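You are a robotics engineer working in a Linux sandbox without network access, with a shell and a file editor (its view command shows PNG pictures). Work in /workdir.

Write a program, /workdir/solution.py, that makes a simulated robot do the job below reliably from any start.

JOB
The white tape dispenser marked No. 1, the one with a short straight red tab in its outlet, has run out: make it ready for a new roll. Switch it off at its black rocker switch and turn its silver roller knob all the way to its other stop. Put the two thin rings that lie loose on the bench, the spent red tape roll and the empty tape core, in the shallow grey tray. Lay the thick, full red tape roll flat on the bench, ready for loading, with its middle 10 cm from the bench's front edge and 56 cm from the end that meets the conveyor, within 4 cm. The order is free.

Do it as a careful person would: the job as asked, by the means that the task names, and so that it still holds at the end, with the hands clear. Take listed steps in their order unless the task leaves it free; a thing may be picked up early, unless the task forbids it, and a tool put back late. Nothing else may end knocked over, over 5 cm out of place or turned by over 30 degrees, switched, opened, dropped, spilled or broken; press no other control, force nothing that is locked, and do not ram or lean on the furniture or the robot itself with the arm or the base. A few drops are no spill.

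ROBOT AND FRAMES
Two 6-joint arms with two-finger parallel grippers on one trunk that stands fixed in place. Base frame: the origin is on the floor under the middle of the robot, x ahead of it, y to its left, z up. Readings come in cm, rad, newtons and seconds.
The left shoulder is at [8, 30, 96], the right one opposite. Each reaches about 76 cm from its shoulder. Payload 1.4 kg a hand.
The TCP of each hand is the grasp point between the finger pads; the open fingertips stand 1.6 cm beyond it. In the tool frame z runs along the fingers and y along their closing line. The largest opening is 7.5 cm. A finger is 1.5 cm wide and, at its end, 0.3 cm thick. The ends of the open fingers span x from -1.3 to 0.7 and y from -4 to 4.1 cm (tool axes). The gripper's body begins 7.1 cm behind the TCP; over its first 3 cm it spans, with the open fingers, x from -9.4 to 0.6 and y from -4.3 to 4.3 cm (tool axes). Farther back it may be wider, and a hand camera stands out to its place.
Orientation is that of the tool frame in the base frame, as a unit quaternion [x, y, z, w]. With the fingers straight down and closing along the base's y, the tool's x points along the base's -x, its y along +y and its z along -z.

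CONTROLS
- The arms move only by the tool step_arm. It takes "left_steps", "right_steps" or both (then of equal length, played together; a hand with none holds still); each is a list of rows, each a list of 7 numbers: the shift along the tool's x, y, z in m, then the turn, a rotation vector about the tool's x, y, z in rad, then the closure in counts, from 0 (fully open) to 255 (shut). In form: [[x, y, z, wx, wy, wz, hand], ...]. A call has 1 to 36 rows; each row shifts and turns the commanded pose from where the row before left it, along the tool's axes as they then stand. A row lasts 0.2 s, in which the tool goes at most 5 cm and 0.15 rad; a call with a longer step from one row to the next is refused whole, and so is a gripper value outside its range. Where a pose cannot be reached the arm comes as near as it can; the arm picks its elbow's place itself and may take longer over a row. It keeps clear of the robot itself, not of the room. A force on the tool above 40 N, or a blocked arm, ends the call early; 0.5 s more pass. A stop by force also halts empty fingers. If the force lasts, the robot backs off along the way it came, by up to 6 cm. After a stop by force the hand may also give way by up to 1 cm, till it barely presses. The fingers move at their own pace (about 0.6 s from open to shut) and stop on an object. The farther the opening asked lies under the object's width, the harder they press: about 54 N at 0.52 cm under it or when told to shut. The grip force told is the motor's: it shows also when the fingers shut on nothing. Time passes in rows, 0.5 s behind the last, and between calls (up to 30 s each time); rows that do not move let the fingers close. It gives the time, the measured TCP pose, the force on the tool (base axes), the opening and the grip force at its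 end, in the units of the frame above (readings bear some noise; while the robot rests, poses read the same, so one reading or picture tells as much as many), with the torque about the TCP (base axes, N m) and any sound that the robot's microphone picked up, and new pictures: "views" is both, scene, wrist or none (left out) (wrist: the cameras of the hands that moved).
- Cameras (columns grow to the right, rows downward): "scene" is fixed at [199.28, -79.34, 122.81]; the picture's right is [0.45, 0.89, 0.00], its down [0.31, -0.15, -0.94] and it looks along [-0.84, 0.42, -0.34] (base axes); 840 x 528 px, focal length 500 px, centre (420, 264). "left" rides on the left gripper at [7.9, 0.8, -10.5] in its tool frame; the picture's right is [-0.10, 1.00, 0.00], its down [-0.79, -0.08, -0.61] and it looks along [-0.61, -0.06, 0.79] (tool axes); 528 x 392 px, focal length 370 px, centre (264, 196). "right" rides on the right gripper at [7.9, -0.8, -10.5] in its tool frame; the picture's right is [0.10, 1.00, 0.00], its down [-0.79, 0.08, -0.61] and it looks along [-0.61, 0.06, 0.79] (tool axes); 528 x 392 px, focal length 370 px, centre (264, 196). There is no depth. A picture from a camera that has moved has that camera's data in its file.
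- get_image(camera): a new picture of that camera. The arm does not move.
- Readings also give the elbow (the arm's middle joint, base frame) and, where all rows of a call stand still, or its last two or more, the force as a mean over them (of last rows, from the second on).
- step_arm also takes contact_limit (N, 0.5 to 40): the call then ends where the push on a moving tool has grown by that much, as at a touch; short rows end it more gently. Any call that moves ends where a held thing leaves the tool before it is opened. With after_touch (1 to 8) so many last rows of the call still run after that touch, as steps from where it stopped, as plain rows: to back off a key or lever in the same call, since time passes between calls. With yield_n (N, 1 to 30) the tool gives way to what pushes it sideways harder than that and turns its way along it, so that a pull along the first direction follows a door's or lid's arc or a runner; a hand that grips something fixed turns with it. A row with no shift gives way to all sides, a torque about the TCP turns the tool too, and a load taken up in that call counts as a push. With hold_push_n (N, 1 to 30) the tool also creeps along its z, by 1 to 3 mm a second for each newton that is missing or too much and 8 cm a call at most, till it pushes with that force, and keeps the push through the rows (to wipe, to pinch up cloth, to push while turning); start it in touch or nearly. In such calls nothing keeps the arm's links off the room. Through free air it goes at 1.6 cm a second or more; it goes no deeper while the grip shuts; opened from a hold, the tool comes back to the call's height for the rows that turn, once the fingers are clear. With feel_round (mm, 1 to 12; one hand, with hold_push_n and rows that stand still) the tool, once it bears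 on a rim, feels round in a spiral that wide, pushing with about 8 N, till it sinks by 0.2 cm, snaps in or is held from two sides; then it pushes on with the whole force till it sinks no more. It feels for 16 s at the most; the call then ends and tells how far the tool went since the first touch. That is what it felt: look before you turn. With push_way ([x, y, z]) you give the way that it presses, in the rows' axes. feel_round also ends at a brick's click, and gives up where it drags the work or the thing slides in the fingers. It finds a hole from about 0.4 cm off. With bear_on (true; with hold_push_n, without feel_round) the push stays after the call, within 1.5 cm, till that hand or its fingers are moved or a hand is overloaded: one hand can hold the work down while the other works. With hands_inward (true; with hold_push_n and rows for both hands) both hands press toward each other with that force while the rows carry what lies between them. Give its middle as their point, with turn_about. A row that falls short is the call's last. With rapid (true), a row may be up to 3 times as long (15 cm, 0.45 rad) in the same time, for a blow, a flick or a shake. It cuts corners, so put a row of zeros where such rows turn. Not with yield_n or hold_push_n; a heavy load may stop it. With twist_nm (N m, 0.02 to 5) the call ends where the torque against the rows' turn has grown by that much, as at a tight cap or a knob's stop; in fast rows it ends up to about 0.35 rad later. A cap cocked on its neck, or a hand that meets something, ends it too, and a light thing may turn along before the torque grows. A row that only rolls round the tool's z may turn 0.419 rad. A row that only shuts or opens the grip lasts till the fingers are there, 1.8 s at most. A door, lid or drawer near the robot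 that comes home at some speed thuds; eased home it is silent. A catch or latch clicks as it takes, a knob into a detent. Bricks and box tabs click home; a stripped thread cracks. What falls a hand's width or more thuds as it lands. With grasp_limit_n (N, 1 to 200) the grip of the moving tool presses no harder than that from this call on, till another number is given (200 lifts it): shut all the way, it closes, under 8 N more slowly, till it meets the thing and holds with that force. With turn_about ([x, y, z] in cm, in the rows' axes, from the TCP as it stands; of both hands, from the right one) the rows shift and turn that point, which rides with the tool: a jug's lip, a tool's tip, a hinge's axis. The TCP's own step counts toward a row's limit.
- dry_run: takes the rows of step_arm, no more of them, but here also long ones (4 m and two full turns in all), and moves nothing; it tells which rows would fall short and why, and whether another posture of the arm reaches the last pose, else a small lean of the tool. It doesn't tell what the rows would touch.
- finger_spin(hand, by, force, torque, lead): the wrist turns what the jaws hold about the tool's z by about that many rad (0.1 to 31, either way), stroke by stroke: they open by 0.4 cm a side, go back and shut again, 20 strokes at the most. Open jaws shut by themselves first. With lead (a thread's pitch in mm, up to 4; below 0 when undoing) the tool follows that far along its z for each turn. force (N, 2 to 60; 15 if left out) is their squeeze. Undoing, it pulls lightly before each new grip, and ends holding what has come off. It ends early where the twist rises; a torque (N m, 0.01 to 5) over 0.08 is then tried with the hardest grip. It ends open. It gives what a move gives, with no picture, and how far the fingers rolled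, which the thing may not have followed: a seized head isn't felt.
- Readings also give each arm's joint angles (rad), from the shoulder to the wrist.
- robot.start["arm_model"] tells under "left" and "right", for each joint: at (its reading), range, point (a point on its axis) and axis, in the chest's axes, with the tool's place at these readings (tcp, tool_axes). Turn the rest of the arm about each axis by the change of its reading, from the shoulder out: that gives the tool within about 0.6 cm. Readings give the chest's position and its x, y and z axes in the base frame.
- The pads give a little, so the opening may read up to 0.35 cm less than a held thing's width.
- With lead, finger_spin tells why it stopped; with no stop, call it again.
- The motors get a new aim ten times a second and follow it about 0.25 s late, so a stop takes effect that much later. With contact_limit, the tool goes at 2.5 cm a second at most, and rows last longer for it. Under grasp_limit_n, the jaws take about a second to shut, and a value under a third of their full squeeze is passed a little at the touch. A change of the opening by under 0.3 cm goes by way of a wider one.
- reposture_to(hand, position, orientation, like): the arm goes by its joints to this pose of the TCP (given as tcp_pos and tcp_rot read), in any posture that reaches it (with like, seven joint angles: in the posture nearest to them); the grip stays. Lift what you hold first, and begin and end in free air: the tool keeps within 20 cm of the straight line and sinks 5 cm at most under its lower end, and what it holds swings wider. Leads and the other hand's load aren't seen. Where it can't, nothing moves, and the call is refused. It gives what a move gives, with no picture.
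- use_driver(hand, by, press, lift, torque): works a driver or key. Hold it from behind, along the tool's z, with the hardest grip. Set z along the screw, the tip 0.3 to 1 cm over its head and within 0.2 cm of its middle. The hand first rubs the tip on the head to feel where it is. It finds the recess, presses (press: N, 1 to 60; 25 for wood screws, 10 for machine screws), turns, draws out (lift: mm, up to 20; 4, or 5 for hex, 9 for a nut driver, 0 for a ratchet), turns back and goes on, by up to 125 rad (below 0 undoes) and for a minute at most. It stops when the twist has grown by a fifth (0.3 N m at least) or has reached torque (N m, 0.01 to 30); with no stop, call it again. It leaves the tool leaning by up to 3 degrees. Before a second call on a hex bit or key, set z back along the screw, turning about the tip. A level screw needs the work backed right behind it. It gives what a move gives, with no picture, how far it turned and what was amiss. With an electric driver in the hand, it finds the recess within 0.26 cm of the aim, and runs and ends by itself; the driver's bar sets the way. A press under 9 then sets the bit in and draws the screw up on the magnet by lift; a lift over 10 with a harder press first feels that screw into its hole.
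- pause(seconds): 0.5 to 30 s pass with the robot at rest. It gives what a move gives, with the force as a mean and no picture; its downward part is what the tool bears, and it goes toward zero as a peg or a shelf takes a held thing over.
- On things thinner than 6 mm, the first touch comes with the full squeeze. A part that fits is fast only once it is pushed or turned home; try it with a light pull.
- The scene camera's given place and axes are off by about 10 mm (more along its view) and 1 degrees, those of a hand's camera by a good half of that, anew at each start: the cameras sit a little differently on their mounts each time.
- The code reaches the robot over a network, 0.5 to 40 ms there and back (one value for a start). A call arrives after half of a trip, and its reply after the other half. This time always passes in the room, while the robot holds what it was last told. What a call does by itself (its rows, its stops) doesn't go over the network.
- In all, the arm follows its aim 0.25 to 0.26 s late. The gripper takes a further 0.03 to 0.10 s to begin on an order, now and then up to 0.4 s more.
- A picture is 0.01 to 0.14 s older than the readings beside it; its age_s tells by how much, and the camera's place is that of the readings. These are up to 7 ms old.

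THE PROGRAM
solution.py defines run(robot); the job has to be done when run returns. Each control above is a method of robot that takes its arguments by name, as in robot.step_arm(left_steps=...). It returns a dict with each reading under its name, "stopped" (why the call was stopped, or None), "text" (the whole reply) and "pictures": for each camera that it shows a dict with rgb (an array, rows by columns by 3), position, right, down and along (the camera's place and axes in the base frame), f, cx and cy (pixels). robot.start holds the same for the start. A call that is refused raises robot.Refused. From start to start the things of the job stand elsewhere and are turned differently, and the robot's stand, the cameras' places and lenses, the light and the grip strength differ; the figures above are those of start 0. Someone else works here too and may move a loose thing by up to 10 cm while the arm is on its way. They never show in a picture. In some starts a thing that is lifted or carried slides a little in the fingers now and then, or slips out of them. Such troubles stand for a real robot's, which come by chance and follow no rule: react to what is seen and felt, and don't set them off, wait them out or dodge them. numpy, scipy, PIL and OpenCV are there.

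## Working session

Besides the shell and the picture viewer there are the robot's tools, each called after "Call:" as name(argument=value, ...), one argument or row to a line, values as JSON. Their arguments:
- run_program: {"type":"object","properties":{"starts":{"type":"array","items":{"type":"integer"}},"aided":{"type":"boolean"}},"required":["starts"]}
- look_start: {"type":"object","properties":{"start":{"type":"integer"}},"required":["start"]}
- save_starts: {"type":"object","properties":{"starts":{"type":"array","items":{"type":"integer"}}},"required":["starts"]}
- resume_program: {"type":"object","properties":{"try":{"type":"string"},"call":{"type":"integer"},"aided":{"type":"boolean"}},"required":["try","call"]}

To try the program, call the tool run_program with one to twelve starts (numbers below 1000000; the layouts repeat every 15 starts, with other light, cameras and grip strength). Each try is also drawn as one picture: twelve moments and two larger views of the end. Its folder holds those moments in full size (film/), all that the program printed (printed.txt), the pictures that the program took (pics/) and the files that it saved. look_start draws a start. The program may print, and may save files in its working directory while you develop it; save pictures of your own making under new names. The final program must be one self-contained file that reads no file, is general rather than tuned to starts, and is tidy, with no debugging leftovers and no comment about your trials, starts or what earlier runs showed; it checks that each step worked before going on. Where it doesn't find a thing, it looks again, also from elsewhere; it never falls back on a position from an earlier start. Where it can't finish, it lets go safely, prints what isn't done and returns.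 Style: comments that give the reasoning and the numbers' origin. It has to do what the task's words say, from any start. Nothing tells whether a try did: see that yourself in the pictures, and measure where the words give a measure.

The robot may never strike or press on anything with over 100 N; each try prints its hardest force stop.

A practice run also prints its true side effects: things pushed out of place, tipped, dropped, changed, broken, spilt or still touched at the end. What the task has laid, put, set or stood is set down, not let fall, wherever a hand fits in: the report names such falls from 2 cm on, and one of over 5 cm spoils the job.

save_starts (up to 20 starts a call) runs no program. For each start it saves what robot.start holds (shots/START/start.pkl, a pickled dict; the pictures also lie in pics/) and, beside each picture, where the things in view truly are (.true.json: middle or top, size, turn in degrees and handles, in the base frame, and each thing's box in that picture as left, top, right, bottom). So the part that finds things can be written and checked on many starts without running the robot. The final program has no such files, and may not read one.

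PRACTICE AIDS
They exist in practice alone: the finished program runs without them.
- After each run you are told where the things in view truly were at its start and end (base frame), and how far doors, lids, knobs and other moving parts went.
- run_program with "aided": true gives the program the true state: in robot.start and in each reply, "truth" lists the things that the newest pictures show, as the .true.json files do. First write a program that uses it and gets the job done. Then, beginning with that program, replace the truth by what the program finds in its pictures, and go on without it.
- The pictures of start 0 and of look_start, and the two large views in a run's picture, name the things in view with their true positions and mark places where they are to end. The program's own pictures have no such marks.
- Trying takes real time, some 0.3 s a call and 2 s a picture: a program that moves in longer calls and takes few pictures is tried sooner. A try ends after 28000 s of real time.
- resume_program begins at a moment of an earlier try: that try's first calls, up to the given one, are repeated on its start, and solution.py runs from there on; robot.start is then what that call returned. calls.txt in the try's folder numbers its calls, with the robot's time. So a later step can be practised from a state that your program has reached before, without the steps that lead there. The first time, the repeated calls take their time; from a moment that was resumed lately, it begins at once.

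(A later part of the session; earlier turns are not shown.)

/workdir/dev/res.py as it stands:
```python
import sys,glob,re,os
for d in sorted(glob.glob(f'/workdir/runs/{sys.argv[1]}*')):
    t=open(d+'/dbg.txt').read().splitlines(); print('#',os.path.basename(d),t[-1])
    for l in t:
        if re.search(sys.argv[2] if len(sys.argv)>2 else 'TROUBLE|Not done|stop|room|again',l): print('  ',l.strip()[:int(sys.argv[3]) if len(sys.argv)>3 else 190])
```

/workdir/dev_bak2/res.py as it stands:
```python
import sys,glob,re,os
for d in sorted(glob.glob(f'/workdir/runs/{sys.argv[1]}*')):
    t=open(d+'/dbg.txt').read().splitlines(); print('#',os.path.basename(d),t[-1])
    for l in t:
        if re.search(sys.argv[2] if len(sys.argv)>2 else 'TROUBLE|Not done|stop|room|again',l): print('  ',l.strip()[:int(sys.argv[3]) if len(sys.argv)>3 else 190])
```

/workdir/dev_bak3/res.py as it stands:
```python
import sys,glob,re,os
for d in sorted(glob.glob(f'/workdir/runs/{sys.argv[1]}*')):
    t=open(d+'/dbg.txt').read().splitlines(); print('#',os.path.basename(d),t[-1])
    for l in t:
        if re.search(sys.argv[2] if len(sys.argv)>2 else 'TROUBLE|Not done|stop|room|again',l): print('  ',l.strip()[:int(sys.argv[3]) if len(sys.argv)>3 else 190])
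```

Call:
run_program(
  starts=[70,101,109,127,135,179,134,145],
)

```text
start 70: the program ran to its end; ended at 464 s after 292 calls; force stops 0; side effects: none; picture: runs/025_start70/film.png
truly, at the start (base frame, cm): first dispenser power switch middle [56.2, -31.1, 93.9], turned to 7.0 degrees (shut -7.0, open 7.0); first dispenser roller knob middle [55.8, -25.3, 94.6], turned to 70.0 degrees (shut -70.0, open 70.0); spent tape roll middle [59.2, -10.7, 79.0], turned 179.0 degrees; waste tray middle [70.0, 9.0, 80.5], turned -90.0 degrees; empty tape core middle [70.4, -8.1, 79.0], turned -78.0 degrees; tape roll middle [63.2, 32.7, 79.0], turned -180.0 degrees; tape tab middle [51.1, -25.9, 85.9], its own corners [[48.0, -25.3, 85.6], [48.3, -27.3, 85.6], [54.2, -26.5, 86.0], [53.9, -24.5, 86.0]], 100% lying open; short tape strip middle [52.5, -39.9, 78.8], its own corners [[60.5, -37.9, 74.6], [60.7, -39.9, 74.6], [56.0, -40.5, 86.0], [55.8, -38.5, 86.0]], 56% lying open; second dispenser roller knob middle [57.6, -39.3, 94.6], turned to 70.0 degrees (shut -70.0, open 70.0); first tape dispenser middle [63.3, -25.9, 85.7], turned -82.0 degrees; second dispenser power switch middle [58.0, -45.1, 93.9], turned to 7.0 degrees (shut -7.0, open 7.0); tape scrap middle [55.5, -49.9, 78.0], its own corners [[53.3, -48.5, 78.1], [52.9, -50.2, 78.1], [57.7, -51.3, 78.0], [58.1, -49.5, 78.0]], 100% lying open; second tape dispenser middle [65.1, -39.9, 85.7], turned -82.0 degrees; first dispenser reel hub middle [71.5, -23.8, 91.0], turned to 0.0 degrees (shut 0.0, open 360.0); second dispenser reel hub middle [73.3, -37.8, 91.0], turned to 0.1 degrees (shut 0.0, open 360.0); cable clip box middle [81.5, 30.4, 86.4], turned -89.0 degrees
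truly, at the end (base frame, cm): first dispenser power switch middle [56.2, -31.1, 93.9], turned to -7.0 degrees (shut -7.0, open 7.0); first dispenser roller knob middle [55.8, -25.3, 94.6], turned to -70.0 degrees (shut -70.0, open 70.0); spent tape roll middle [72.5, 17.2, 79.4], turned -174.0 degrees; waste tray middle [73.4, 12.5, 80.5], turned -90.0 degrees; empty tape core middle [66.6, 8.5, 79.4], turned -79.0 degrees; tape roll middle [64.1, -7.5, 79.0], turned 102.0 degrees; tape tab middle [51.1, -25.9, 85.9], its own corners [[48.0, -25.3, 85.6], [48.3, -27.3, 85.6], [54.2, -26.5, 86.0], [53.9, -24.5, 86.0]], 100% lying open; second dispenser roller knob middle [57.6, -39.3, 94.6], turned to 70.0 degrees (shut -70.0, open 70.0); first dispenser feed key middle [58.7, -30.7, 93.6], slid to -0.0 (shut 0.0, open 0.2); first dispenser tab length key middle [60.6, -30.5, 93.6], slid to -0.0 (shut 0.0, open 0.2); second dispenser power switch middle [58.0, -45.1, 93.9], turned to 7.0 degrees (shut -7.0, open 7.0); short tape strip middle [52.5, -39.9, 78.8], its own corners [[60.5, -37.9, 74.6], [60.7, -39.9, 74.6], [56.0, -40.5, 86.0], [55.8, -38.5, 86.0]], 56% lying open; first dispenser short length key middle [62.5, -30.2, 93.6], slid to -0.0 (shut 0.0, open 0.2); second dispenser feed key middle [60.5, -44.7, 93.6], slid to -0.0 (shut 0.0, open 0.2); first dispenser long length key middle [64.4, -30.0, 93.6], slid to -0.0 (shut 0.0, open 0.2); second dispenser tab length key middle [62.4, -44.5, 93.6], slid to -0.0 (shut 0.0, open 0.2)
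truly, parts that move: first dispenser power switch turns from -7 (shut) to 7 (open) degrees: 7 at the start, -7 to 7 on the way, -7 at the end; first dispenser roller knob turns from -70 (shut) to 70 (open) degrees: 70 at the start, -70 to 70 on the way, -70 at the end; second dispenser roller knob turns from -70 (shut) to 70 (open) degrees: 70 at the start, 70 to 70 on the way, 70 at the end; second dispenser power switch turns from -7 (shut) to 7 (open) degrees: 7 at the start, 7 to 7 on the way, 7 at the end; first dispenser reel hub turns from 0 (shut) to 360 (open) degrees: 0 at the start, 0 to 0 on the way, 0 at the end; second dispenser reel hub turns from 0 (shut) to 360 (open) degrees: 0.1 at the start, 0.1 to 0.1 on the way, 0.1 at the end; first dispenser feed key slides from 0 (shut) to 2 (open) mm: -0 at the start, -0 to -0 on the way, -0 at the end; first dispenser tab length key slides from 0 (shut) to 2 (open) mm: -0 at the start, -0 to -0 on the way, -0 at the end
calls 293 time 463.7 real 444 cpu 71

start 101: the program ran to its end; ended at 297 s after 189 calls; force stops 1, the hardest at 40 N; side effects: none; picture: runs/025_start101/film.png
truly, at the start (base frame, cm): first dispenser roller knob middle [45.8, -25.3, 94.6], turned to 70.0 degrees (shut -70.0, open 70.0); spent tape roll middle [49.8, -9.5, 79.0], turned -8.0 degrees; waste tray middle [60.0, 9.0, 80.5], turned -90.0 degrees; empty tape core middle [60.0, -9.0, 79.0], turned -90.0 degrees; tape roll middle [52.3, 26.9, 79.0], turned 86.0 degrees; bench dispenser corner top [98.0, -12.0, 78.0], turned -90.0 degrees; tape tab middle [41.1, -25.9, 85.9], its own corners [[38.0, -25.3, 85.6], [38.3, -27.3, 85.6], [44.2, -26.5, 86.0], [43.9, -24.5, 86.0]], 100%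 lying open; short tape strip middle [42.5, -39.9, 78.8], its own corners [[50.5, -37.9, 74.6], [50.7, -39.9, 74.6], [46.0, -40.5, 86.0], [45.8, -38.5, 86.0]], 56% lying open; second dispenser roller knob middle [47.6, -39.3, 94.6], turned to 70.0 degrees (shut -70.0, open 70.0); first tape dispenser middle [53.3, -25.9, 85.7], turned -82.0 degrees; second tape dispenser middle [55.1, -39.9, 85.7], turned -82.0 degrees; tape scrap middle [45.5, -49.9, 78.0], its own corners [[43.3, -48.5, 78.1], [42.9, -50.2, 78.1], [47.7, -51.3, 78.0], [48.1, -49.5, 78.0]], 100% lying open; first dispenser mode switch middle [59.8, -29.3, 93.9], turned to -7.0 degrees (shut -7.0, open 7.0); first dispenser reel hub middle [61.5, -23.8, 91.0], turned to 0.0 degrees (shut 0.0, open 360.0); cable clip box middle [71.5, 30.4, 86.4], turned -89.0 degrees; cable clip box middle [71.5, 30.6, 83.2], turned -91.0 degrees
truly, at the end (base frame, cm): first dispenser power switch middle [46.2, -31.0, 93.9], turned to -7.0 degrees (shut -7.0, open 7.0); first dispenser roller knob middle [45.8, -25.3, 94.6], turned to -70.0 degrees (shut -70.0, open 70.0); spent tape roll middle [55.9, 8.8, 79.4], turned 20.0 degrees; waste tray middle [59.7, 8.7, 80.5], turned -90.0 degrees; empty tape core middle [65.4, 8.5, 79.4], turned -45.0 degrees; tape roll middle [53.7, -9.7, 79.0], turned 92.0 degrees; bench dispenser corner top [98.0, -12.0, 78.0], turned -90.0 degrees; tape tab middle [41.1, -25.9, 85.9], its own corners [[38.0, -25.3, 85.6], [38.3, -27.3, 85.6], [44.2, -26.5, 86.0], [43.9, -24.5, 86.0]], 100% lying open; first dispenser feed key middle [48.7, -30.7, 93.6], slid to -0.0 (shut 0.0, open 0.2); second dispenser roller knob middle [47.6, -39.3, 94.6], turned to 70.0 degrees (shut -70.0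, open 70.0); first dispenser tab length key middle [50.6, -30.5, 93.6], slid to -0.0 (shut 0.0, open 0.2); first dispenser short length key middle [52.5, -30.2, 93.6], slid to -0.0 (shut 0.0, open 0.2); second dispenser power switch middle [48.0, -45.1, 93.9], turned to 7.0 degrees (shut -7.0, open 7.0); first dispenser long length key middle [54.4, -30.0, 93.6], slid to -0.0 (shut 0.0, open 0.2); short tape strip middle [42.5, -39.9, 78.8], its own corners [[50.5, -37.9, 74.6], [50.7, -39.9, 74.6], [46.0, -40.5, 86.0], [45.8, -38.5, 86.0]], 56% lying open; first tape dispenser middle [53.3, -25.9, 85.7], turned -82.0 degrees
truly, parts that move: first dispenser roller knob turns from -70 (shut) to 70 (open) degrees: 70 at the start, -70 to 70 on the way, -70 at the end; second dispenser roller knob turns from -70 (shut) to 70 (open) degrees: 70 at the start, 70 to 70 on the way, 70 at the end; first dispenser mode switch turns from -7 (shut) to 7 (open) degrees: -7 at the start, -7 to -7 on the way, -7 at the end; first dispenser reel hub turns from 0 (shut) to 360 (open) degrees: 0 at the start, 0 to 0 on the way, 0 at the end; first dispenser power switch turns from -7 (shut) to 7 (open) degrees: 7 at the start, -7 to 7 on the way, -7 at the end; first dispenser feed key slides from 0 (shut) to 2 (open) mm: -0 at the start, -0 to -0 on the way, -0 at the end; first dispenser tab length key slides from 0 (shut) to 2 (open) mm: -0 at the start, -0 to -0 on the way, -0 at the end; second dispenser power switch turns from -7 (shut) to 7 (open) degrees: 7 at the start, 7 to 7 on the way, 7 at the end
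calls 190 time 297.4 real 319 cpu 53

start 109: the program ran to its end; ended at 350 s after 212 calls; force stops 0; side effects: none; picture: runs/025_start109/film.png
truly, at the start (base frame, cm): first dispenser roller knob middle [50.8, -25.3, 94.6], turned to 70.0 degrees (shut -70.0, open 70.0); spent tape roll middle [54.5, -9.0, 79.0], turned -90.0 degrees; waste tray middle [65.0, 9.0, 80.5], turned -90.0 degrees; empty tape core middle [65.0, -9.0, 79.0], turned -90.0 degrees; tape roll middle [59.6, 27.6, 79.0], turned 177.0 degrees; bench dispenser corner top [103.0, -12.0, 78.0], turned -90.0 degrees; tape tab middle [46.1, -25.9, 85.9], its own corners [[43.0, -25.3, 85.6], [43.3, -27.3, 85.6], [49.2, -26.5, 86.0], [48.9, -24.5, 86.0]], 100% lying open; short tape strip middle [47.5, -39.9, 78.8], its own corners [[55.5, -37.9, 74.6], [55.7, -39.9, 74.6], [51.0, -40.5, 86.0], [50.8, -38.5, 86.0]], 56% lying open; second dispenser roller knob middle [52.6, -39.3, 94.6], turned to 70.0 degrees (shut -70.0, open 70.0); first tape dispenser middle [58.3, -25.9, 85.7], turned -82.0 degrees; tape scrap middle [50.5, -49.9, 78.0], its own corners [[48.3, -48.5, 78.1], [47.9, -50.2, 78.1], [52.7, -51.3, 78.0], [53.1, -49.5, 78.0]], 100% lying open; second tape dispenser middle [60.1, -39.9, 85.7], turned -82.0 degrees; first dispenser mode switch middle [64.8, -29.3, 93.9], turned to -7.0 degrees (shut -7.0, open 7.0); cable clip box middle [76.5, 30.4, 86.4], turned -89.0 degrees; first dispenser reel hub middle [66.5, -23.8, 91.0], turned to 0.0 degrees (shut 0.0, open 360.0); cable clip box middle [76.5, 30.6, 83.2], turned -91.0 degrees
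truly, at the end (base frame, cm): first dispenser power switch middle [51.2, -31.0, 93.9], turned to -7.0 degrees (shut -7.0, open 7.0); first dispenser roller knob middle [50.8, -25.2, 94.6], turned to -70.0 degrees (shut -70.0, open 70.0); spent tape roll middle [64.0, 13.2, 79.4], turned -75.0 degrees; waste tray middle [65.3, 8.7, 80.5], turned -90.0 degrees; empty tape core middle [69.2, 5.5, 79.4], turned -54.0 degrees; tape roll middle [59.1, -8.7, 79.0], turned -152.0 degrees; bench dispenser corner top [103.0, -12.0, 78.0], turned -90.0 degrees; tape tab middle [46.1, -25.9, 85.9], its own corners [[43.0, -25.3, 85.6], [43.3, -27.3, 85.6], [49.2, -26.5, 86.0], [48.9, -24.5, 86.0]], 100% lying open; first dispenser feed key middle [53.7, -30.7, 93.6], slid to -0.0 (shut 0.0, open 0.2); second dispenser roller knob middle [52.6, -39.3, 94.6], turned to 70.0 degrees (shut -70.0, open 70.0); first dispenser tab length key middle [55.6, -30.5, 93.6], slid to -0.0 (shut 0.0, open 0.2); first dispenser short length key middle [57.5, -30.2, 93.6], slid to -0.0 (shut 0.0, open 0.2); short tape strip middle [47.5, -39.9, 78.8], its own corners [[55.5, -37.9, 74.6], [55.7, -39.9, 74.6], [51.0, -40.5, 86.0], [50.8, -38.5, 86.0]], 56% lying open; first dispenser long length key middle [59.3, -30.0, 93.6], slid to -0.0 (shut 0.0, open 0.2); first tape dispenser middle [58.3, -25.9, 85.7], turned -83.0 degrees; first dispenser mode switch middle [64.8, -29.3, 93.9], turned to -7.0 degrees (shut -7.0, open 7.0)
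truly, parts that move: first dispenser roller knob turns from -70 (shut) to 70 (open) degrees: 70 at the start, -70 to 70 on the way, -70 at the end; second dispenser roller knob turns from -70 (shut) to 70 (open) degrees: 70 at the start, 70 to 70 on the way, 70 at the end; first dispenser mode switch turns from -7 (shut) to 7 (open) degrees: -7 at the start, -7 to -7 on the way, -7 at the end; first dispenser reel hub turns from 0 (shut) to 360 (open) degrees: 0 at the start, 0 to 0 on the way, 0 at the end; first dispenser power switch turns from -7 (shut) to 7 (open) degrees: 7 at the start, -7 to 7 on the way, -7 at the end; first dispenser feed key slides from 0 (shut) to 2 (open) mm: -0 at the start, -0 to -0 on the way, -0 at the end; first dispenser tab length key slides from 0 (shut) to 2 (open) mm: -0 at the start, -0 to -0 on the way, -0 at the end; first dispenser short length key slides from 0 (shut) to 2 (open) mm: -0 at the start, -0 to -0 on the way, -0 at the end
calls 213 time 350.4 real 376 cpu 77

start 127: the program ran to its end; ended at 294 s after 190 calls; force stops 0; side effects: none; picture: runs/025_start127/film.png
truly, at the start (base frame, cm): first dispenser roller knob middle [50.8, -25.3, 94.6], turned to 70.0 degrees (shut -70.0, open 70.0); spent tape roll middle [53.0, -9.1, 79.0], turned -10.0 degrees; waste tray middle [65.0, 9.0, 80.5], turned -90.0 degrees; empty tape core middle [65.0, -9.0, 79.0], turned -90.0 degrees; tape roll middle [56.7, 31.2, 79.0], turned -175.0 degrees; bench dispenser corner top [103.0, -12.0, 78.0], turned -90.0 degrees; tape tab middle [46.1, -25.9, 85.9], its own corners [[43.0, -25.3, 85.6], [43.3, -27.3, 85.6], [49.2, -26.5, 86.0], [48.9, -24.5, 86.0]], 100% lying open; second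 dispenser roller knob middle [52.6, -39.3, 94.6], turned to 70.0 degrees (shut -70.0, open 70.0); second dispenser power switch middle [53.0, -45.1, 93.9], turned to 7.0 degrees (shut -7.0, open 7.0); first tape dispenser middle [58.3, -25.9, 85.7], turned -82.0 degrees; tape scrap middle [50.5, -49.9, 78.0], its own corners [[48.3, -48.5, 78.1], [47.9, -50.2, 78.1], [52.7, -51.3, 78.0], [53.1, -49.5, 78.0]], 100% lying open; second tape dispenser middle [60.1, -39.9, 85.7], turned -82.0 degrees; first dispenser mode switch middle [64.8, -29.3, 93.9], turned to -7.0 degrees (shut -7.0, open 7.0); first dispenser reel hub middle [66.5, -23.8, 91.0], turned to 0.0 degrees (shut 0.0, open 360.0); cable clip box middle [76.5, 30.4, 86.4], turned -89.0 degrees; cable clip box middle [76.5, 30.6, 83.2], turned -91.0 degrees
truly, at the end (base frame, cm): first dispenser power switch middle [51.2, -31.1, 93.9], turned to -7.0 degrees (shut -7.0, open 7.0); first dispenser roller knob middle [50.8, -25.3, 94.6], turned to -70.0 degrees (shut -70.0, open 70.0); spent tape roll middle [64.0, 12.2, 79.4], turned -15.0 degrees; waste tray middle [65.1, 8.7, 80.5], turned -90.0 degrees; empty tape core middle [69.4, 5.2, 79.4], turned -52.0 degrees; tape roll middle [59.7, -10.2, 79.0], turned 140.0 degrees; bench dispenser corner top [103.0, -12.0, 78.0], turned -90.0 degrees; tape tab middle [46.1, -25.9, 85.9], its own corners [[43.0, -25.3, 85.6], [43.3, -27.3, 85.6], [49.2, -26.5, 86.0], [48.9, -24.5, 86.0]], 100% lying open; first dispenser feed key middle [53.7, -30.7, 93.6], slid to -0.0 (shut 0.0, open 0.2); second dispenser roller knob middle [52.6, -39.3, 94.6], turned to 70.0 degrees (shut -70.0, open 70.0); first dispenser tab length key middle [55.6, -30.5, 93.6],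 slid to -0.0 (shut 0.0, open 0.2); second dispenser power switch middle [53.0, -45.1, 93.9], turned to 7.0 degrees (shut -7.0, open 7.0); first dispenser short length key middle [57.5, -30.2, 93.6], slid to -0.0 (shut 0.0, open 0.2); short tape strip middle [47.5, -39.9, 78.8], its own corners [[55.5, -37.9, 74.6], [55.7, -39.9, 74.6], [51.0, -40.5, 86.0], [50.8, -38.5, 86.0]], 56% lying open; first dispenser long length key middle [59.4, -30.0, 93.6], slid to -0.0 (shut 0.0, open 0.2); first tape dispenser middle [58.3, -25.9, 85.7], turned -82.0 degrees
truly, parts that move: first dispenser roller knob turns from -70 (shut) to 70 (open) degrees: 70 at the start, -70 to 70 on the way, -70 at the end; second dispenser roller knob turns from -70 (shut) to 70 (open) degrees: 70 at the start, 70 to 70 on the way, 70 at the end; second dispenser power switch turns from -7 (shut) to 7 (open) degrees: 7 at the start, 7 to 7 on the way, 7 at the end; first dispenser mode switch turns from -7 (shut) to 7 (open) degrees: -7 at the start, -7 to -7 on the way, -7 at the end; first dispenser reel hub turns from 0 (shut) to 360 (open) degrees: 0 at the start, 0 to 0 on the way, 0 at the end; first dispenser power switch turns from -7 (shut) to 7 (open) degrees: 7 at the start, -7 to 7 on the way, -7 at the end; first dispenser feed key slides from 0 (shut) to 2 (open) mm: -0 at the start, -0 to -0 on the way, -0 at the end; first dispenser tab length key slides from 0 (shut) to 2 (open) mm: -0 at the start, -0 to -0 on the way, -0 at the end
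calls 191 time 294.4 real 320 cpu 51

start 135: the program ran to its end; ended at 295 s after 189 calls; force stops 0; side effects: none; picture: runs/025_start135/film.png
truly, at the start (base frame, cm): first dispenser roller knob middle [50.8, -25.3, 94.6], turned to 70.0 degrees (shut -70.0, open 70.0); spent tape roll middle [54.4, -8.3, 79.0], turned -82.0 degrees; waste tray middle [65.0, 9.0, 80.5], turned -90.0 degrees; empty tape core middle [65.0, -9.0, 79.0], turned -90.0 degrees; tape roll middle [57.3, 29.6, 79.0], turned 97.0 degrees; bench dispenser corner top [103.0, -12.0, 78.0], turned -90.0 degrees; tape tab middle [46.1, -25.9, 85.9], its own corners [[43.0, -25.3, 85.6], [43.3, -27.3, 85.6], [49.2, -26.5, 86.0], [48.9, -24.5, 86.0]], 100% lying open; second dispenser roller knob middle [52.6, -39.3, 94.6], turned to 70.0 degrees (shut -70.0, open 70.0); first tape dispenser middle [58.3, -25.9, 85.7], turned -82.0 degrees; tape scrap middle [50.5, -49.9, 78.0], its own corners [[48.3, -48.5, 78.1], [47.9, -50.2, 78.1], [52.7, -51.3, 78.0], [53.1, -49.5, 78.0]], 100% lying open; second tape dispenser middle [60.1, -39.9, 85.7], turned -82.0 degrees; first dispenser mode switch middle [64.8, -29.3, 93.9], turned to -7.0 degrees (shut -7.0, open 7.0); first dispenser reel hub middle [66.5, -23.8, 91.0], turned to 0.0 degrees (shut 0.0, open 360.0); cable clip box middle [76.5, 30.4, 86.4], turned -89.0 degrees; cloudy plastic tub middle [76.5, 30.5, 83.5], turned -90.0 degrees; cable clip box middle [76.5, 30.4, 80.0], turned -89.0 degrees
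truly, at the end (base frame, cm): first dispenser power switch middle [51.2, -31.0, 93.9], turned to -7.0 degrees (shut -7.0, open 7.0); first dispenser roller knob middle [50.8, -25.3, 94.6], turned to -70.0 degrees (shut -70.0, open 70.0); spent tape roll middle [63.9, 12.8, 79.4], turned -91.0 degrees; waste tray middle [65.0, 8.6, 80.5], turned -90.0 degrees; empty tape core middle [68.9, 5.2, 79.4], turned -66.0 degrees; tape roll middle [58.6, -8.6, 79.0], turned 69.0 degrees; bench dispenser corner top [103.0, -12.0, 78.0], turned -90.0 degrees; tape tab middle [46.1, -25.9, 85.9], its own corners [[43.0, -25.3, 85.6], [43.3, -27.3, 85.6], [49.2, -26.5, 86.0], [48.9, -24.5, 86.0]], 100% lying open; first dispenser feed key middle [53.7, -30.7, 93.6], slid to -0.0 (shut 0.0, open 0.2); second dispenser roller knob middle [52.6, -39.3, 94.6], turned to 70.0 degrees (shut -70.0, open 70.0); first dispenser tab length key middle [55.6, -30.5, 93.6], slid to -0.0 (shut 0.0, open 0.2); first dispenser short length key middle [57.5, -30.2, 93.6], slid to -0.0 (shut 0.0, open 0.2); short tape strip middle [47.5, -39.9, 78.8], its own corners [[55.5, -37.9, 74.6], [55.7, -39.9, 74.6], [51.0, -40.5, 86.0], [50.8, -38.5, 86.0]], 56% lying open; first dispenser long length key middle [59.3, -30.0, 93.6], slid to -0.0 (shut 0.0, open 0.2); first tape dispenser middle [58.3, -25.9, 85.7], turned -83.0 degrees; first dispenser mode switch middle [64.8, -29.3, 93.9], turned to -7.0 degrees (shut -7.0, open 7.0)
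truly, parts that move: first dispenser roller knob turns from -70 (shut) to 70 (open) degrees: 70 at the start, -70 to 70 on the way, -70 at the end; second dispenser roller knob turns from -70 (shut) to 70 (open) degrees: 70 at the start, 70 to 70 on the way, 70 at the end; first dispenser mode switch turns from -7 (shut) to 7 (open) degrees: -7 at the start, -7 to -7 on the way, -7 at the end; first dispenser reel hub turns from 0 (shut) to 360 (open) degrees: 0 at the start, 0 to 0 on the way, 0 at the end; first dispenser power switch turns from -7 (shut) to 7 (open) degrees: 7 at the start, -7 to 7 on the way, -7 at the end; first dispenser feed key slides from 0 (shut) to 2 (open) mm: -0 at the start, -0 to -0 on the way, -0 at the end; first dispenser tab length key slides from 0 (shut) to 2 (open) mm: -0 at the start, -0 to -0 on the way, -0 at the end; second dispenser power switch turns from -7 (shut) to 7 (open) degrees: 7 at the start, 7 to 7 on the way, 7 at the end
calls 190 time 294.6 real 312 cpu 46

start 179: the program ran to its end; ended at 294 s after 185 calls; force stops 0; side effects: none; picture: runs/025_start179/film.png
truly, at the start (base frame, cm): first dispenser power switch middle [46.2, -26.1, 93.9], turned to 7.0 degrees (shut -7.0, open 7.0); first dispenser roller knob middle [45.8, -20.3, 94.6], turned to 70.0 degrees (shut -70.0, open 70.0); spent tape roll middle [47.9, -5.5, 79.0], turned 96.0 degrees; waste tray middle [58.6, 16.1, 80.5], turned -91.0 degrees; empty tape core middle [60.0, -4.0, 79.0], turned -90.0 degrees; tape roll middle [49.2, 41.7, 79.0], turned -7.0 degrees; short tape strip middle [42.5, -34.9, 78.8], its own corners [[50.5, -32.9, 74.6], [50.7, -34.9, 74.6], [46.0, -35.5, 86.0], [45.8, -33.5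, 86.0]], 56% lying open; second dispenser roller knob middle [47.6, -34.3, 94.6], turned to 70.0 degrees (shut -70.0, open 70.0); second dispenser power switch middle [48.0, -40.1, 93.9], turned to 7.0 degrees (shut -7.0, open 7.0); tape scrap middle [45.5, -44.9, 78.0], its own corners [[43.3, -43.5, 78.1], [42.9, -45.2, 78.1], [47.7, -46.3, 78.0], [48.1, -44.5, 78.0]], 100% lying open; first tape dispenser middle [53.3, -20.9, 85.7], turned -82.0 degrees; second tape dispenser middle [55.1, -34.9, 85.7], turned -82.0 degrees; cable clip box middle [71.5, 35.4, 86.4], turned -89.0 degrees; cable clip box middle [71.5, 35.6, 83.2], turned -91.0 degrees; second dispenser reel hub middle [63.3, -32.8, 91.0], turned to 0.1 degrees (shut 0.0, open 360.0); first dispenser reel hub middle [61.5, -18.8, 91.0], turned to 0.0 degrees (shut 0.0, open 360.0)
truly, at the end (base frame, cm): first dispenser power switch middle [46.2, -26.1, 93.9], turned to -7.0 degrees (shut -7.0, open 7.0); first dispenser roller knob middle [45.8, -20.3, 94.6], turned to -69.9 degrees (shut -70.0, open 70.0); spent tape roll middle [54.5, 16.8, 79.4], turned 141.0 degrees; waste tray middle [58.4, 15.9, 80.5], turned -91.0 degrees; empty tape core middle [66.1, 20.7, 79.4], turned -117.0 degrees; tape roll middle [53.9, -4.3, 79.0], turned -6.0 degrees; second dispenser roller knob middle [47.6, -34.3, 94.6], turned to 70.0 degrees (shut -70.0, open 70.0); first dispenser feed key middle [48.7, -25.7, 93.6], slid to -0.0 (shut 0.0, open 0.2); tape tab middle [41.1, -20.9, 85.9], its own corners [[38.0, -20.3, 85.6], [38.3, -22.3, 85.6], [44.2, -21.5, 86.0], [43.9, -19.5, 86.0]], 100% lying open; second dispenser power switch middle [48.0, -40.1, 93.9], turned to 7.0 degrees (shut -7.0, open 7.0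); first dispenser tab length key middle [50.6, -25.5, 93.6], slid to -0.0 (shut 0.0, open 0.2); first dispenser short length key middle [52.5, -25.2, 93.6], slid to -0.0 (shut 0.0, open 0.2); first dispenser long length key middle [54.4, -25.0, 93.6], slid to -0.0 (shut 0.0, open 0.2); short tape strip middle [42.5, -34.9, 78.8], its own corners [[50.5, -32.9, 74.6], [50.7, -34.9, 74.6], [46.0, -35.5, 86.0], [45.8, -33.5, 86.0]], 56% lying open; first tape dispenser middle [53.3, -20.9, 85.7], turned -82.0 degrees; second tape dispenser middle [55.1, -34.9, 85.7], turned -82.0 degrees
truly, parts that move: first dispenser power switch turns from -7 (shut) to 7 (open) degrees: 7 at the start, -7 to 7 on the way, -7 at the end; first dispenser roller knob turns from -70 (shut) to 70 (open) degrees: 70 at the start, -70 to 70 on the way, -69.9 at the end; second dispenser roller knob turns from -70 (shut) to 70 (open) degrees: 70 at the start, 70 to 70 on the way, 70 at the end; second dispenser power switch turns from -7 (shut) to 7 (open) degrees: 7 at the start, 7 to 7 on the way, 7 at the end; second dispenser reel hub turns from 0 (shut) to 360 (open) degrees: 0.1 at the start, 0.1 to 0.1 on the way, 0.1 at the end; first dispenser reel hub turns from 0 (shut) to 360 (open) degrees: 0 at the start, 0 to 0 on the way, 0 at the end; first dispenser feed key slides from 0 (shut) to 2 (open) mm: -0 at the start, -0 to -0 on the way, -0 at the end; first dispenser tab length key slides from 0 (shut) to 2 (open) mm: -0 at the start, -0 to -0 on the way, -0 at the end
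calls 186 time 293.9 real 314 cpu 51

start 134: the program ran to its end; ended at 295 s after 191 calls; force stops 0; side effects: none; picture: runs/025_start134/film.png
truly, at the start (base frame, cm): first dispenser roller knob middle [45.8, -20.3, 94.6], turned to 70.0 degrees (shut -70.0, open 70.0); spent tape roll middle [47.9, -5.5, 79.0], turned 96.0 degrees; waste tray middle [58.6, 16.1, 80.5], turned -91.0 degrees; empty tape core middle [60.0, -4.0, 79.0], turned -90.0 degrees; tape roll middle [49.2, 41.7, 79.0], turned -7.0 degrees; bench dispenser corner top [98.0, -7.0, 78.0], turned -90.0 degrees; short tape strip middle [42.5, -34.9, 78.8], its own corners [[50.5, -32.9, 74.6], [50.7, -34.9, 74.6], [46.0, -35.5, 86.0], [45.8, -33.5, 86.0]], 56% lying open; second dispenser roller knob middle [47.6, -34.3, 94.6], turned to 70.0 degrees (shut -70.0, open 70.0); tape scrap middle [45.5, -44.9, 78.0], its own corners [[43.3, -43.5, 78.1], [42.9, -45.2, 78.1], [47.7, -46.3, 78.0], [48.1, -44.5, 78.0]], 100% lying open; first tape dispenser middle [53.3, -20.9, 85.7], turned -82.0 degrees; second tape dispenser middle [55.1, -34.9, 85.7], turned -82.0 degrees; tape scrap middle [45.1, -49.6, 78.0], its own corners [[43.4, -49.1, 78.0], [43.9, -51.0, 78.0], [46.9, -50.1, 78.0], [46.3, -48.2, 78.0]], 100% lying open; first dispenser mode switch middle [59.8, -24.3, 93.9], turned to -7.0 degrees (shut -7.0, open 7.0); cable clip box middle [71.5, 35.4, 86.4], turned -89.0 degrees; second dispenser mode switch middle [61.6, -38.3, 93.9], turned to -7.0 degrees (shut -7.0, open 7.0); cable clip box middle [71.5, 35.6, 83.2], turned -91.0 degrees
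truly, at the end (base frame, cm): first dispenser power switch middle [46.2, -26.1, 93.9], turned to -7.0 degrees (shut -7.0, open 7.0); first dispenser roller knob middle [45.8, -20.3, 94.6], turned to -70.0 degrees (shut -70.0, open 70.0); spent tape roll middle [54.9, 17.1, 79.4], turned 144.0 degrees; waste tray middle [58.6, 16.1, 80.5], turned -91.0 degrees; empty tape core middle [66.1, 21.0, 79.4], turned -115.0 degrees; tape roll middle [53.8, -4.4, 79.0], turned -17.0 degrees; bench dispenser corner top [98.0, -7.0, 78.0], turned -90.0 degrees; second dispenser roller knob middle [47.6, -34.3, 94.6], turned to 70.0 degrees (shut -70.0, open 70.0); first dispenser feed key middle [48.7, -25.7, 93.6], slid to -0.0 (shut 0.0, open 0.2); tape tab middle [41.1, -20.9, 85.9], its own corners [[38.0, -20.3, 85.6], [38.3, -22.3, 85.6], [44.2, -21.5, 86.0], [43.9, -19.5, 86.0]], 100% lying open; first dispenser tab length key middle [50.6, -25.5, 93.6], slid to -0.0 (shut 0.0, open 0.2); first dispenser short length key middle [52.5, -25.2, 93.6], slid to -0.0 (shut 0.0, open 0.2); short tape strip middle [42.5, -34.9, 78.8], its own corners [[50.5, -32.9, 74.6], [50.7, -34.9, 74.6], [46.0, -35.5, 86.0], [45.8, -33.5, 86.0]], 56% lying open; first dispenser long length key middle [54.4, -25.0, 93.6], slid to -0.0 (shut 0.0, open 0.2); first tape dispenser middle [53.3, -20.9, 85.7], turned -82.0 degrees; second tape dispenser middle [55.1, -34.9, 85.7], turned -82.0 degrees
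truly, parts that move: first dispenser roller knob turns from -70 (shut) to 70 (open) degrees: 70 at the start, -70 to 70 on the way, -70 at the end; second dispenser roller knob turns from -70 (shut) to 70 (open) degrees: 70 at the start, 70 to 70 on the way, 70 at the end; first dispenser mode switch turns from -7 (shut) to 7 (open) degrees: -7 at the start, -7 to -7 on the way, -7 at the end; second dispenser mode switch turns from -7 (shut) to 7 (open) degrees: -7 at the start, -7 to -7 on the way, -7 at the end; first dispenser power switch turns from -7 (shut) to 7 (open) degrees: 7 at the start, -7 to 7 on the way, -7 at the end; first dispenser feed key slides from 0 (shut) to 2 (open) mm: -0 at the start, -0 to -0 on the way, -0 at the end; first dispenser tab length key slides from 0 (shut) to 2 (open) mm: -0 at the start, -0 to -0 on the way, -0 at the end; second dispenser feed key slides from 0 (shut) to 2 (open) mm: -0 at the start, -0 to -0 on the way, -0 at the end
calls 192 time 294.5 real 319 cpu 53

start 145: the program ran to its end; ended at 387 s after 243 calls; force stops 0; side effects: none; picture: runs/025_start145/film.png
truly, at the start (base frame, cm): first dispenser roller knob middle [55.8, -25.3, 94.6], turned to 70.0 degrees (shut -70.0, open 70.0); spent tape roll middle [59.2, -10.7, 79.0], turned 179.0 degrees; waste tray middle [70.0, 9.0, 80.5], turned -90.0 degrees; empty tape core middle [70.4, -8.1, 79.0], turned -78.0 degrees; tape roll middle [63.2, 32.7, 79.0], turned -180.0 degrees; tape tab middle [51.1, -25.9, 85.9], its own corners [[48.0, -25.3, 85.6], [48.3, -27.3, 85.6], [54.2, -26.5, 86.0], [53.9, -24.5, 86.0]], 100% lying open; short tape strip middle [52.5, -39.9, 78.8], its own corners [[60.5, -37.9,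 74.6], [60.7, -39.9, 74.6], [56.0, -40.5, 86.0], [55.8, -38.5, 86.0]], 56% lying open; second dispenser roller knob middle [57.6, -39.3, 94.6], turned to 70.0 degrees (shut -70.0, open 70.0); first tape dispenser middle [63.3, -25.9, 85.7], turned -82.0 degrees; tape scrap middle [55.5, -49.9, 78.0], its own corners [[53.3, -48.5, 78.1], [52.9, -50.2, 78.1], [57.7, -51.3, 78.0], [58.1, -49.5, 78.0]], 100% lying open; second tape dispenser middle [65.1, -39.9, 85.7], turned -82.0 degrees; first dispenser reel hub middle [71.5, -23.8, 91.0], turned to 0.0 degrees (shut 0.0, open 360.0); second dispenser reel hub middle [73.3, -37.8, 91.0], turned to 0.1 degrees (shut 0.0, open 360.0); tape scrap middle [65.5, -52.3, 78.0], its own corners [[62.4, -52.5, 78.1], [62.5, -53.2, 78.1], [68.5, -52.0, 78.0], [68.4, -51.3, 78.0]], 100% lying open; cable clip box middle [81.5, 30.4, 86.4], turned -89.0 degrees; cable clip box middle [81.5, 30.6, 83.2], turned -91.0 degrees
truly, at the end (base frame, cm): first dispenser roller knob middle [55.8, -25.3, 94.6], turned to -70.0 degrees (shut -70.0, open 70.0); spent tape roll middle [69.2, 13.9, 79.4], turned -170.0 degrees; waste tray middle [70.1, 9.1, 80.5], turned -90.0 degrees; empty tape core middle [64.1, 5.9, 79.4], turned -79.0 degrees; tape roll middle [64.4, -8.0, 79.0], turned 109.0 degrees; tape tab middle [51.1, -25.9, 85.9], its own corners [[48.0, -25.3, 85.6], [48.3, -27.3, 85.6], [54.2, -26.5, 86.0], [53.9, -24.5, 86.0]], 100% lying open; second dispenser roller knob middle [57.6, -39.3, 94.6], turned to 70.0 degrees (shut -70.0, open 70.0); first dispenser tab length key middle [60.6, -30.5, 93.6], slid to -0.0 (shut 0.0, open 0.2); second dispenser power switch middle [58.0, -45.1, 93.9], turned to 7.0 degrees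 (shut -7.0, open 7.0); first dispenser short length key middle [62.5, -30.2, 93.6], slid to -0.0 (shut 0.0, open 0.2); short tape strip middle [52.5, -39.9, 78.8], its own corners [[60.5, -37.9, 74.6], [60.7, -39.9, 74.6], [56.0, -40.5, 86.0], [55.8, -38.5, 86.0]], 56% lying open; second dispenser feed key middle [60.5, -44.7, 93.6], slid to -0.0 (shut 0.0, open 0.2); first dispenser long length key middle [64.4, -30.0, 93.6], slid to -0.0 (shut 0.0, open 0.2); second dispenser tab length key middle [62.4, -44.5, 93.6], slid to -0.0 (shut 0.0, open 0.2); first tape dispenser middle [63.3, -25.9, 85.7], turned -82.0 degrees; second dispenser short length key middle [64.3, -44.2, 93.6], slid to -0.0 (shut 0.0, open 0.2)
truly, parts that move: first dispenser roller knob turns from -70 (shut) to 70 (open) degrees: 70 at the start, -70 to 70 on the way, -70 at the end; second dispenser roller knob turns from -70 (shut) to 70 (open) degrees: 70 at the start, 70 to 70 on the way, 70 at the end; first dispenser reel hub turns from 0 (shut) to 360 (open) degrees: 0 at the start, 0 to 0 on the way, 0 at the end; second dispenser reel hub turns from 0 (shut) to 360 (open) degrees: 0.1 at the start, 0.1 to 0.1 on the way, 0.1 at the end; first dispenser power switch turns from -7 (shut) to 7 (open) degrees: 7 at the start, -7 to 7 on the way, -7 at the end; first dispenser feed key slides from 0 (shut) to 2 (open) mm: -0 at the start, -0 to -0 on the way, -0 at the end; first dispenser tab length key slides from 0 (shut) to 2 (open) mm: -0 at the start, -0 to -0 on the way, -0 at the end; first dispenser short length key slides from 0 (shut) to 2 (open) mm: -0 at the start, -0 to -0 on the way, -0 at the end
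calls 244 time 387.4 real 381 cpu 58
```

```bash
cd /workdir/dev; ls; python res.py 025 | head -120
```

```text
a_geom.py
b2_see.py
b_see.py
base.py
c_arm.py
d_plan.py
data.py
dbase.py
e1.py
e2.py
e3.py
e4.py
ed.py
f_job.py
fast.py
final.sh
fr.py
h.py
head.py
hh.py
kin.py
mk.sh
ov.py
pnp0.py
reach.py
res.py
seed.py
spy.py
st3.py
st4.py
study2.py
t1.py
t10.py
t11.py
t12.py
t13.py
t14.py
t15.py
t16.py
t17.py
t2.py
t20.py
t21.py
t22.py
t3.py
t30.py
t31.py
t32.py
t33.py
t34.py
t35.py
t36.py
t37.py
t38.py
t39.py
t4.py
t40.py
t5.py
t6.py
t7.py
t8.py
t9.py
view.py
x1.py
x2.py
x3.py
# 025_start101 calls 190 time 297.4 real 319 cpu 53
   stop: stopped in row 1 (left hand): the force on the tool passed its limit at 40 N (the readings are from after the  [48.54 23.75 78.57] [2.  0.3 0.7]
# 025_start109 calls 213 time 350.4 real 376 cpu 77
   stop: stopped in row 1 (left hand): the held thing left the tool; the commanded pose is now the measured one [56.55 24.26 86.23] [-2.3  0.4 -0.4]
   TROUBLE the left arm was stopped on its way #167
# 025_start127 calls 191 time 294.4 real 320 cpu 51
   tray again [65.03  8.45 78.39  0.   -0.02 -0.01] 0.95 0.39 #100
# 025_start134 calls 192 time 294.5 real 319 cpu 53
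# 025_start135 calls 190 time 294.6 real 312 cpu 46
# 025_start145 calls 244 time 387.4 real 381 cpu 58
   TROUBLE the ring is not in the fingers #161
# 025_start179 calls 186 time 293.9 real 314 cpu 51
# 025_start70 calls 293 time 463.7 real 444 cpu 71
   stop: stopped in row 14 (right hand): the arm was blocked; the commanded pose is now the measured one [61.46 -0.51 82.66] [-3.  -2.   0.3]
   TROUBLE the ring came down on something #137
   TROUBLE the ring is not in the fingers #247
```

```bash
cd /workdir/dev; cat final.sh; cat mk.sh; wc -l *.py
```

```text
#!/bin/bash
cd /workdir/dev; cat head.py a_geom.py b_see.py b2_see.py c_arm.py d_plan.py f_job.py | grep -v '#DBG$' > ${1:-../solution.py}
python -m pyflakes ${1:-../solution.py} 2>/dev/null; python -m py_compile ${1:-../solution.py}; awk 'length>100{print FILENAME": "FNR": "length}' ${1:-../solution.py}; grep -n "print" ${1:-../solution.py}; wc -l ${1:-../solution.py}
#!/bin/bash
cd /workdir/dev; cat a_geom.py b_see.py b2_see.py c_arm.py d_plan.py f_job.py "$@" spy.py > ../solution.py; python -m pyflakes ../solution.py 2>/dev/null | head
    96 a_geom.py
   115 b2_see.py
   555 b_see.py
    43 base.py
   145 c_arm.py
   158 d_plan.py
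     9 data.py
    52 dbase.py
    24 e1.py
    35 e2.py
    45 e3.py
    80 e4.py
     8 ed.py
   692 f_job.py
    79 fast.py
    27 fr.py
    18 h.py
     9 head.py
    27 hh.py
    51 kin.py
    28 ov.py
    25 pnp0.py
    16 reach.py
     5 res.py
    10 seed.py
    32 spy.py
    26 st3.py
    27 st4.py
    28 study2.py
    18 t1.py
     9 t10.py
    13 t11.py
    23 t12.py
    18 t13.py
    22 t14.py
    10 t15.py
    30 t16.py
    17 t17.py
    28 t2.py
    14 t20.py
    19 t21.py
    21 t22.py
    10 t3.py
    26 t30.py
    24 t31.py
    12 t32.py
    13 t33.py
    14 t34.py
    12 t35.py
    11 t36.py
    20 t37.py
    13 t38.py
    15 t39.py
    18 t4.py
    17 t40.py
    19 t5.py
     7 t6.py
    19 t7.py
     4 t8.py
    17 t9.py
    23 view.py
    37 x1.py
     5 x2.py
    31 x3.py
  3074 total
```

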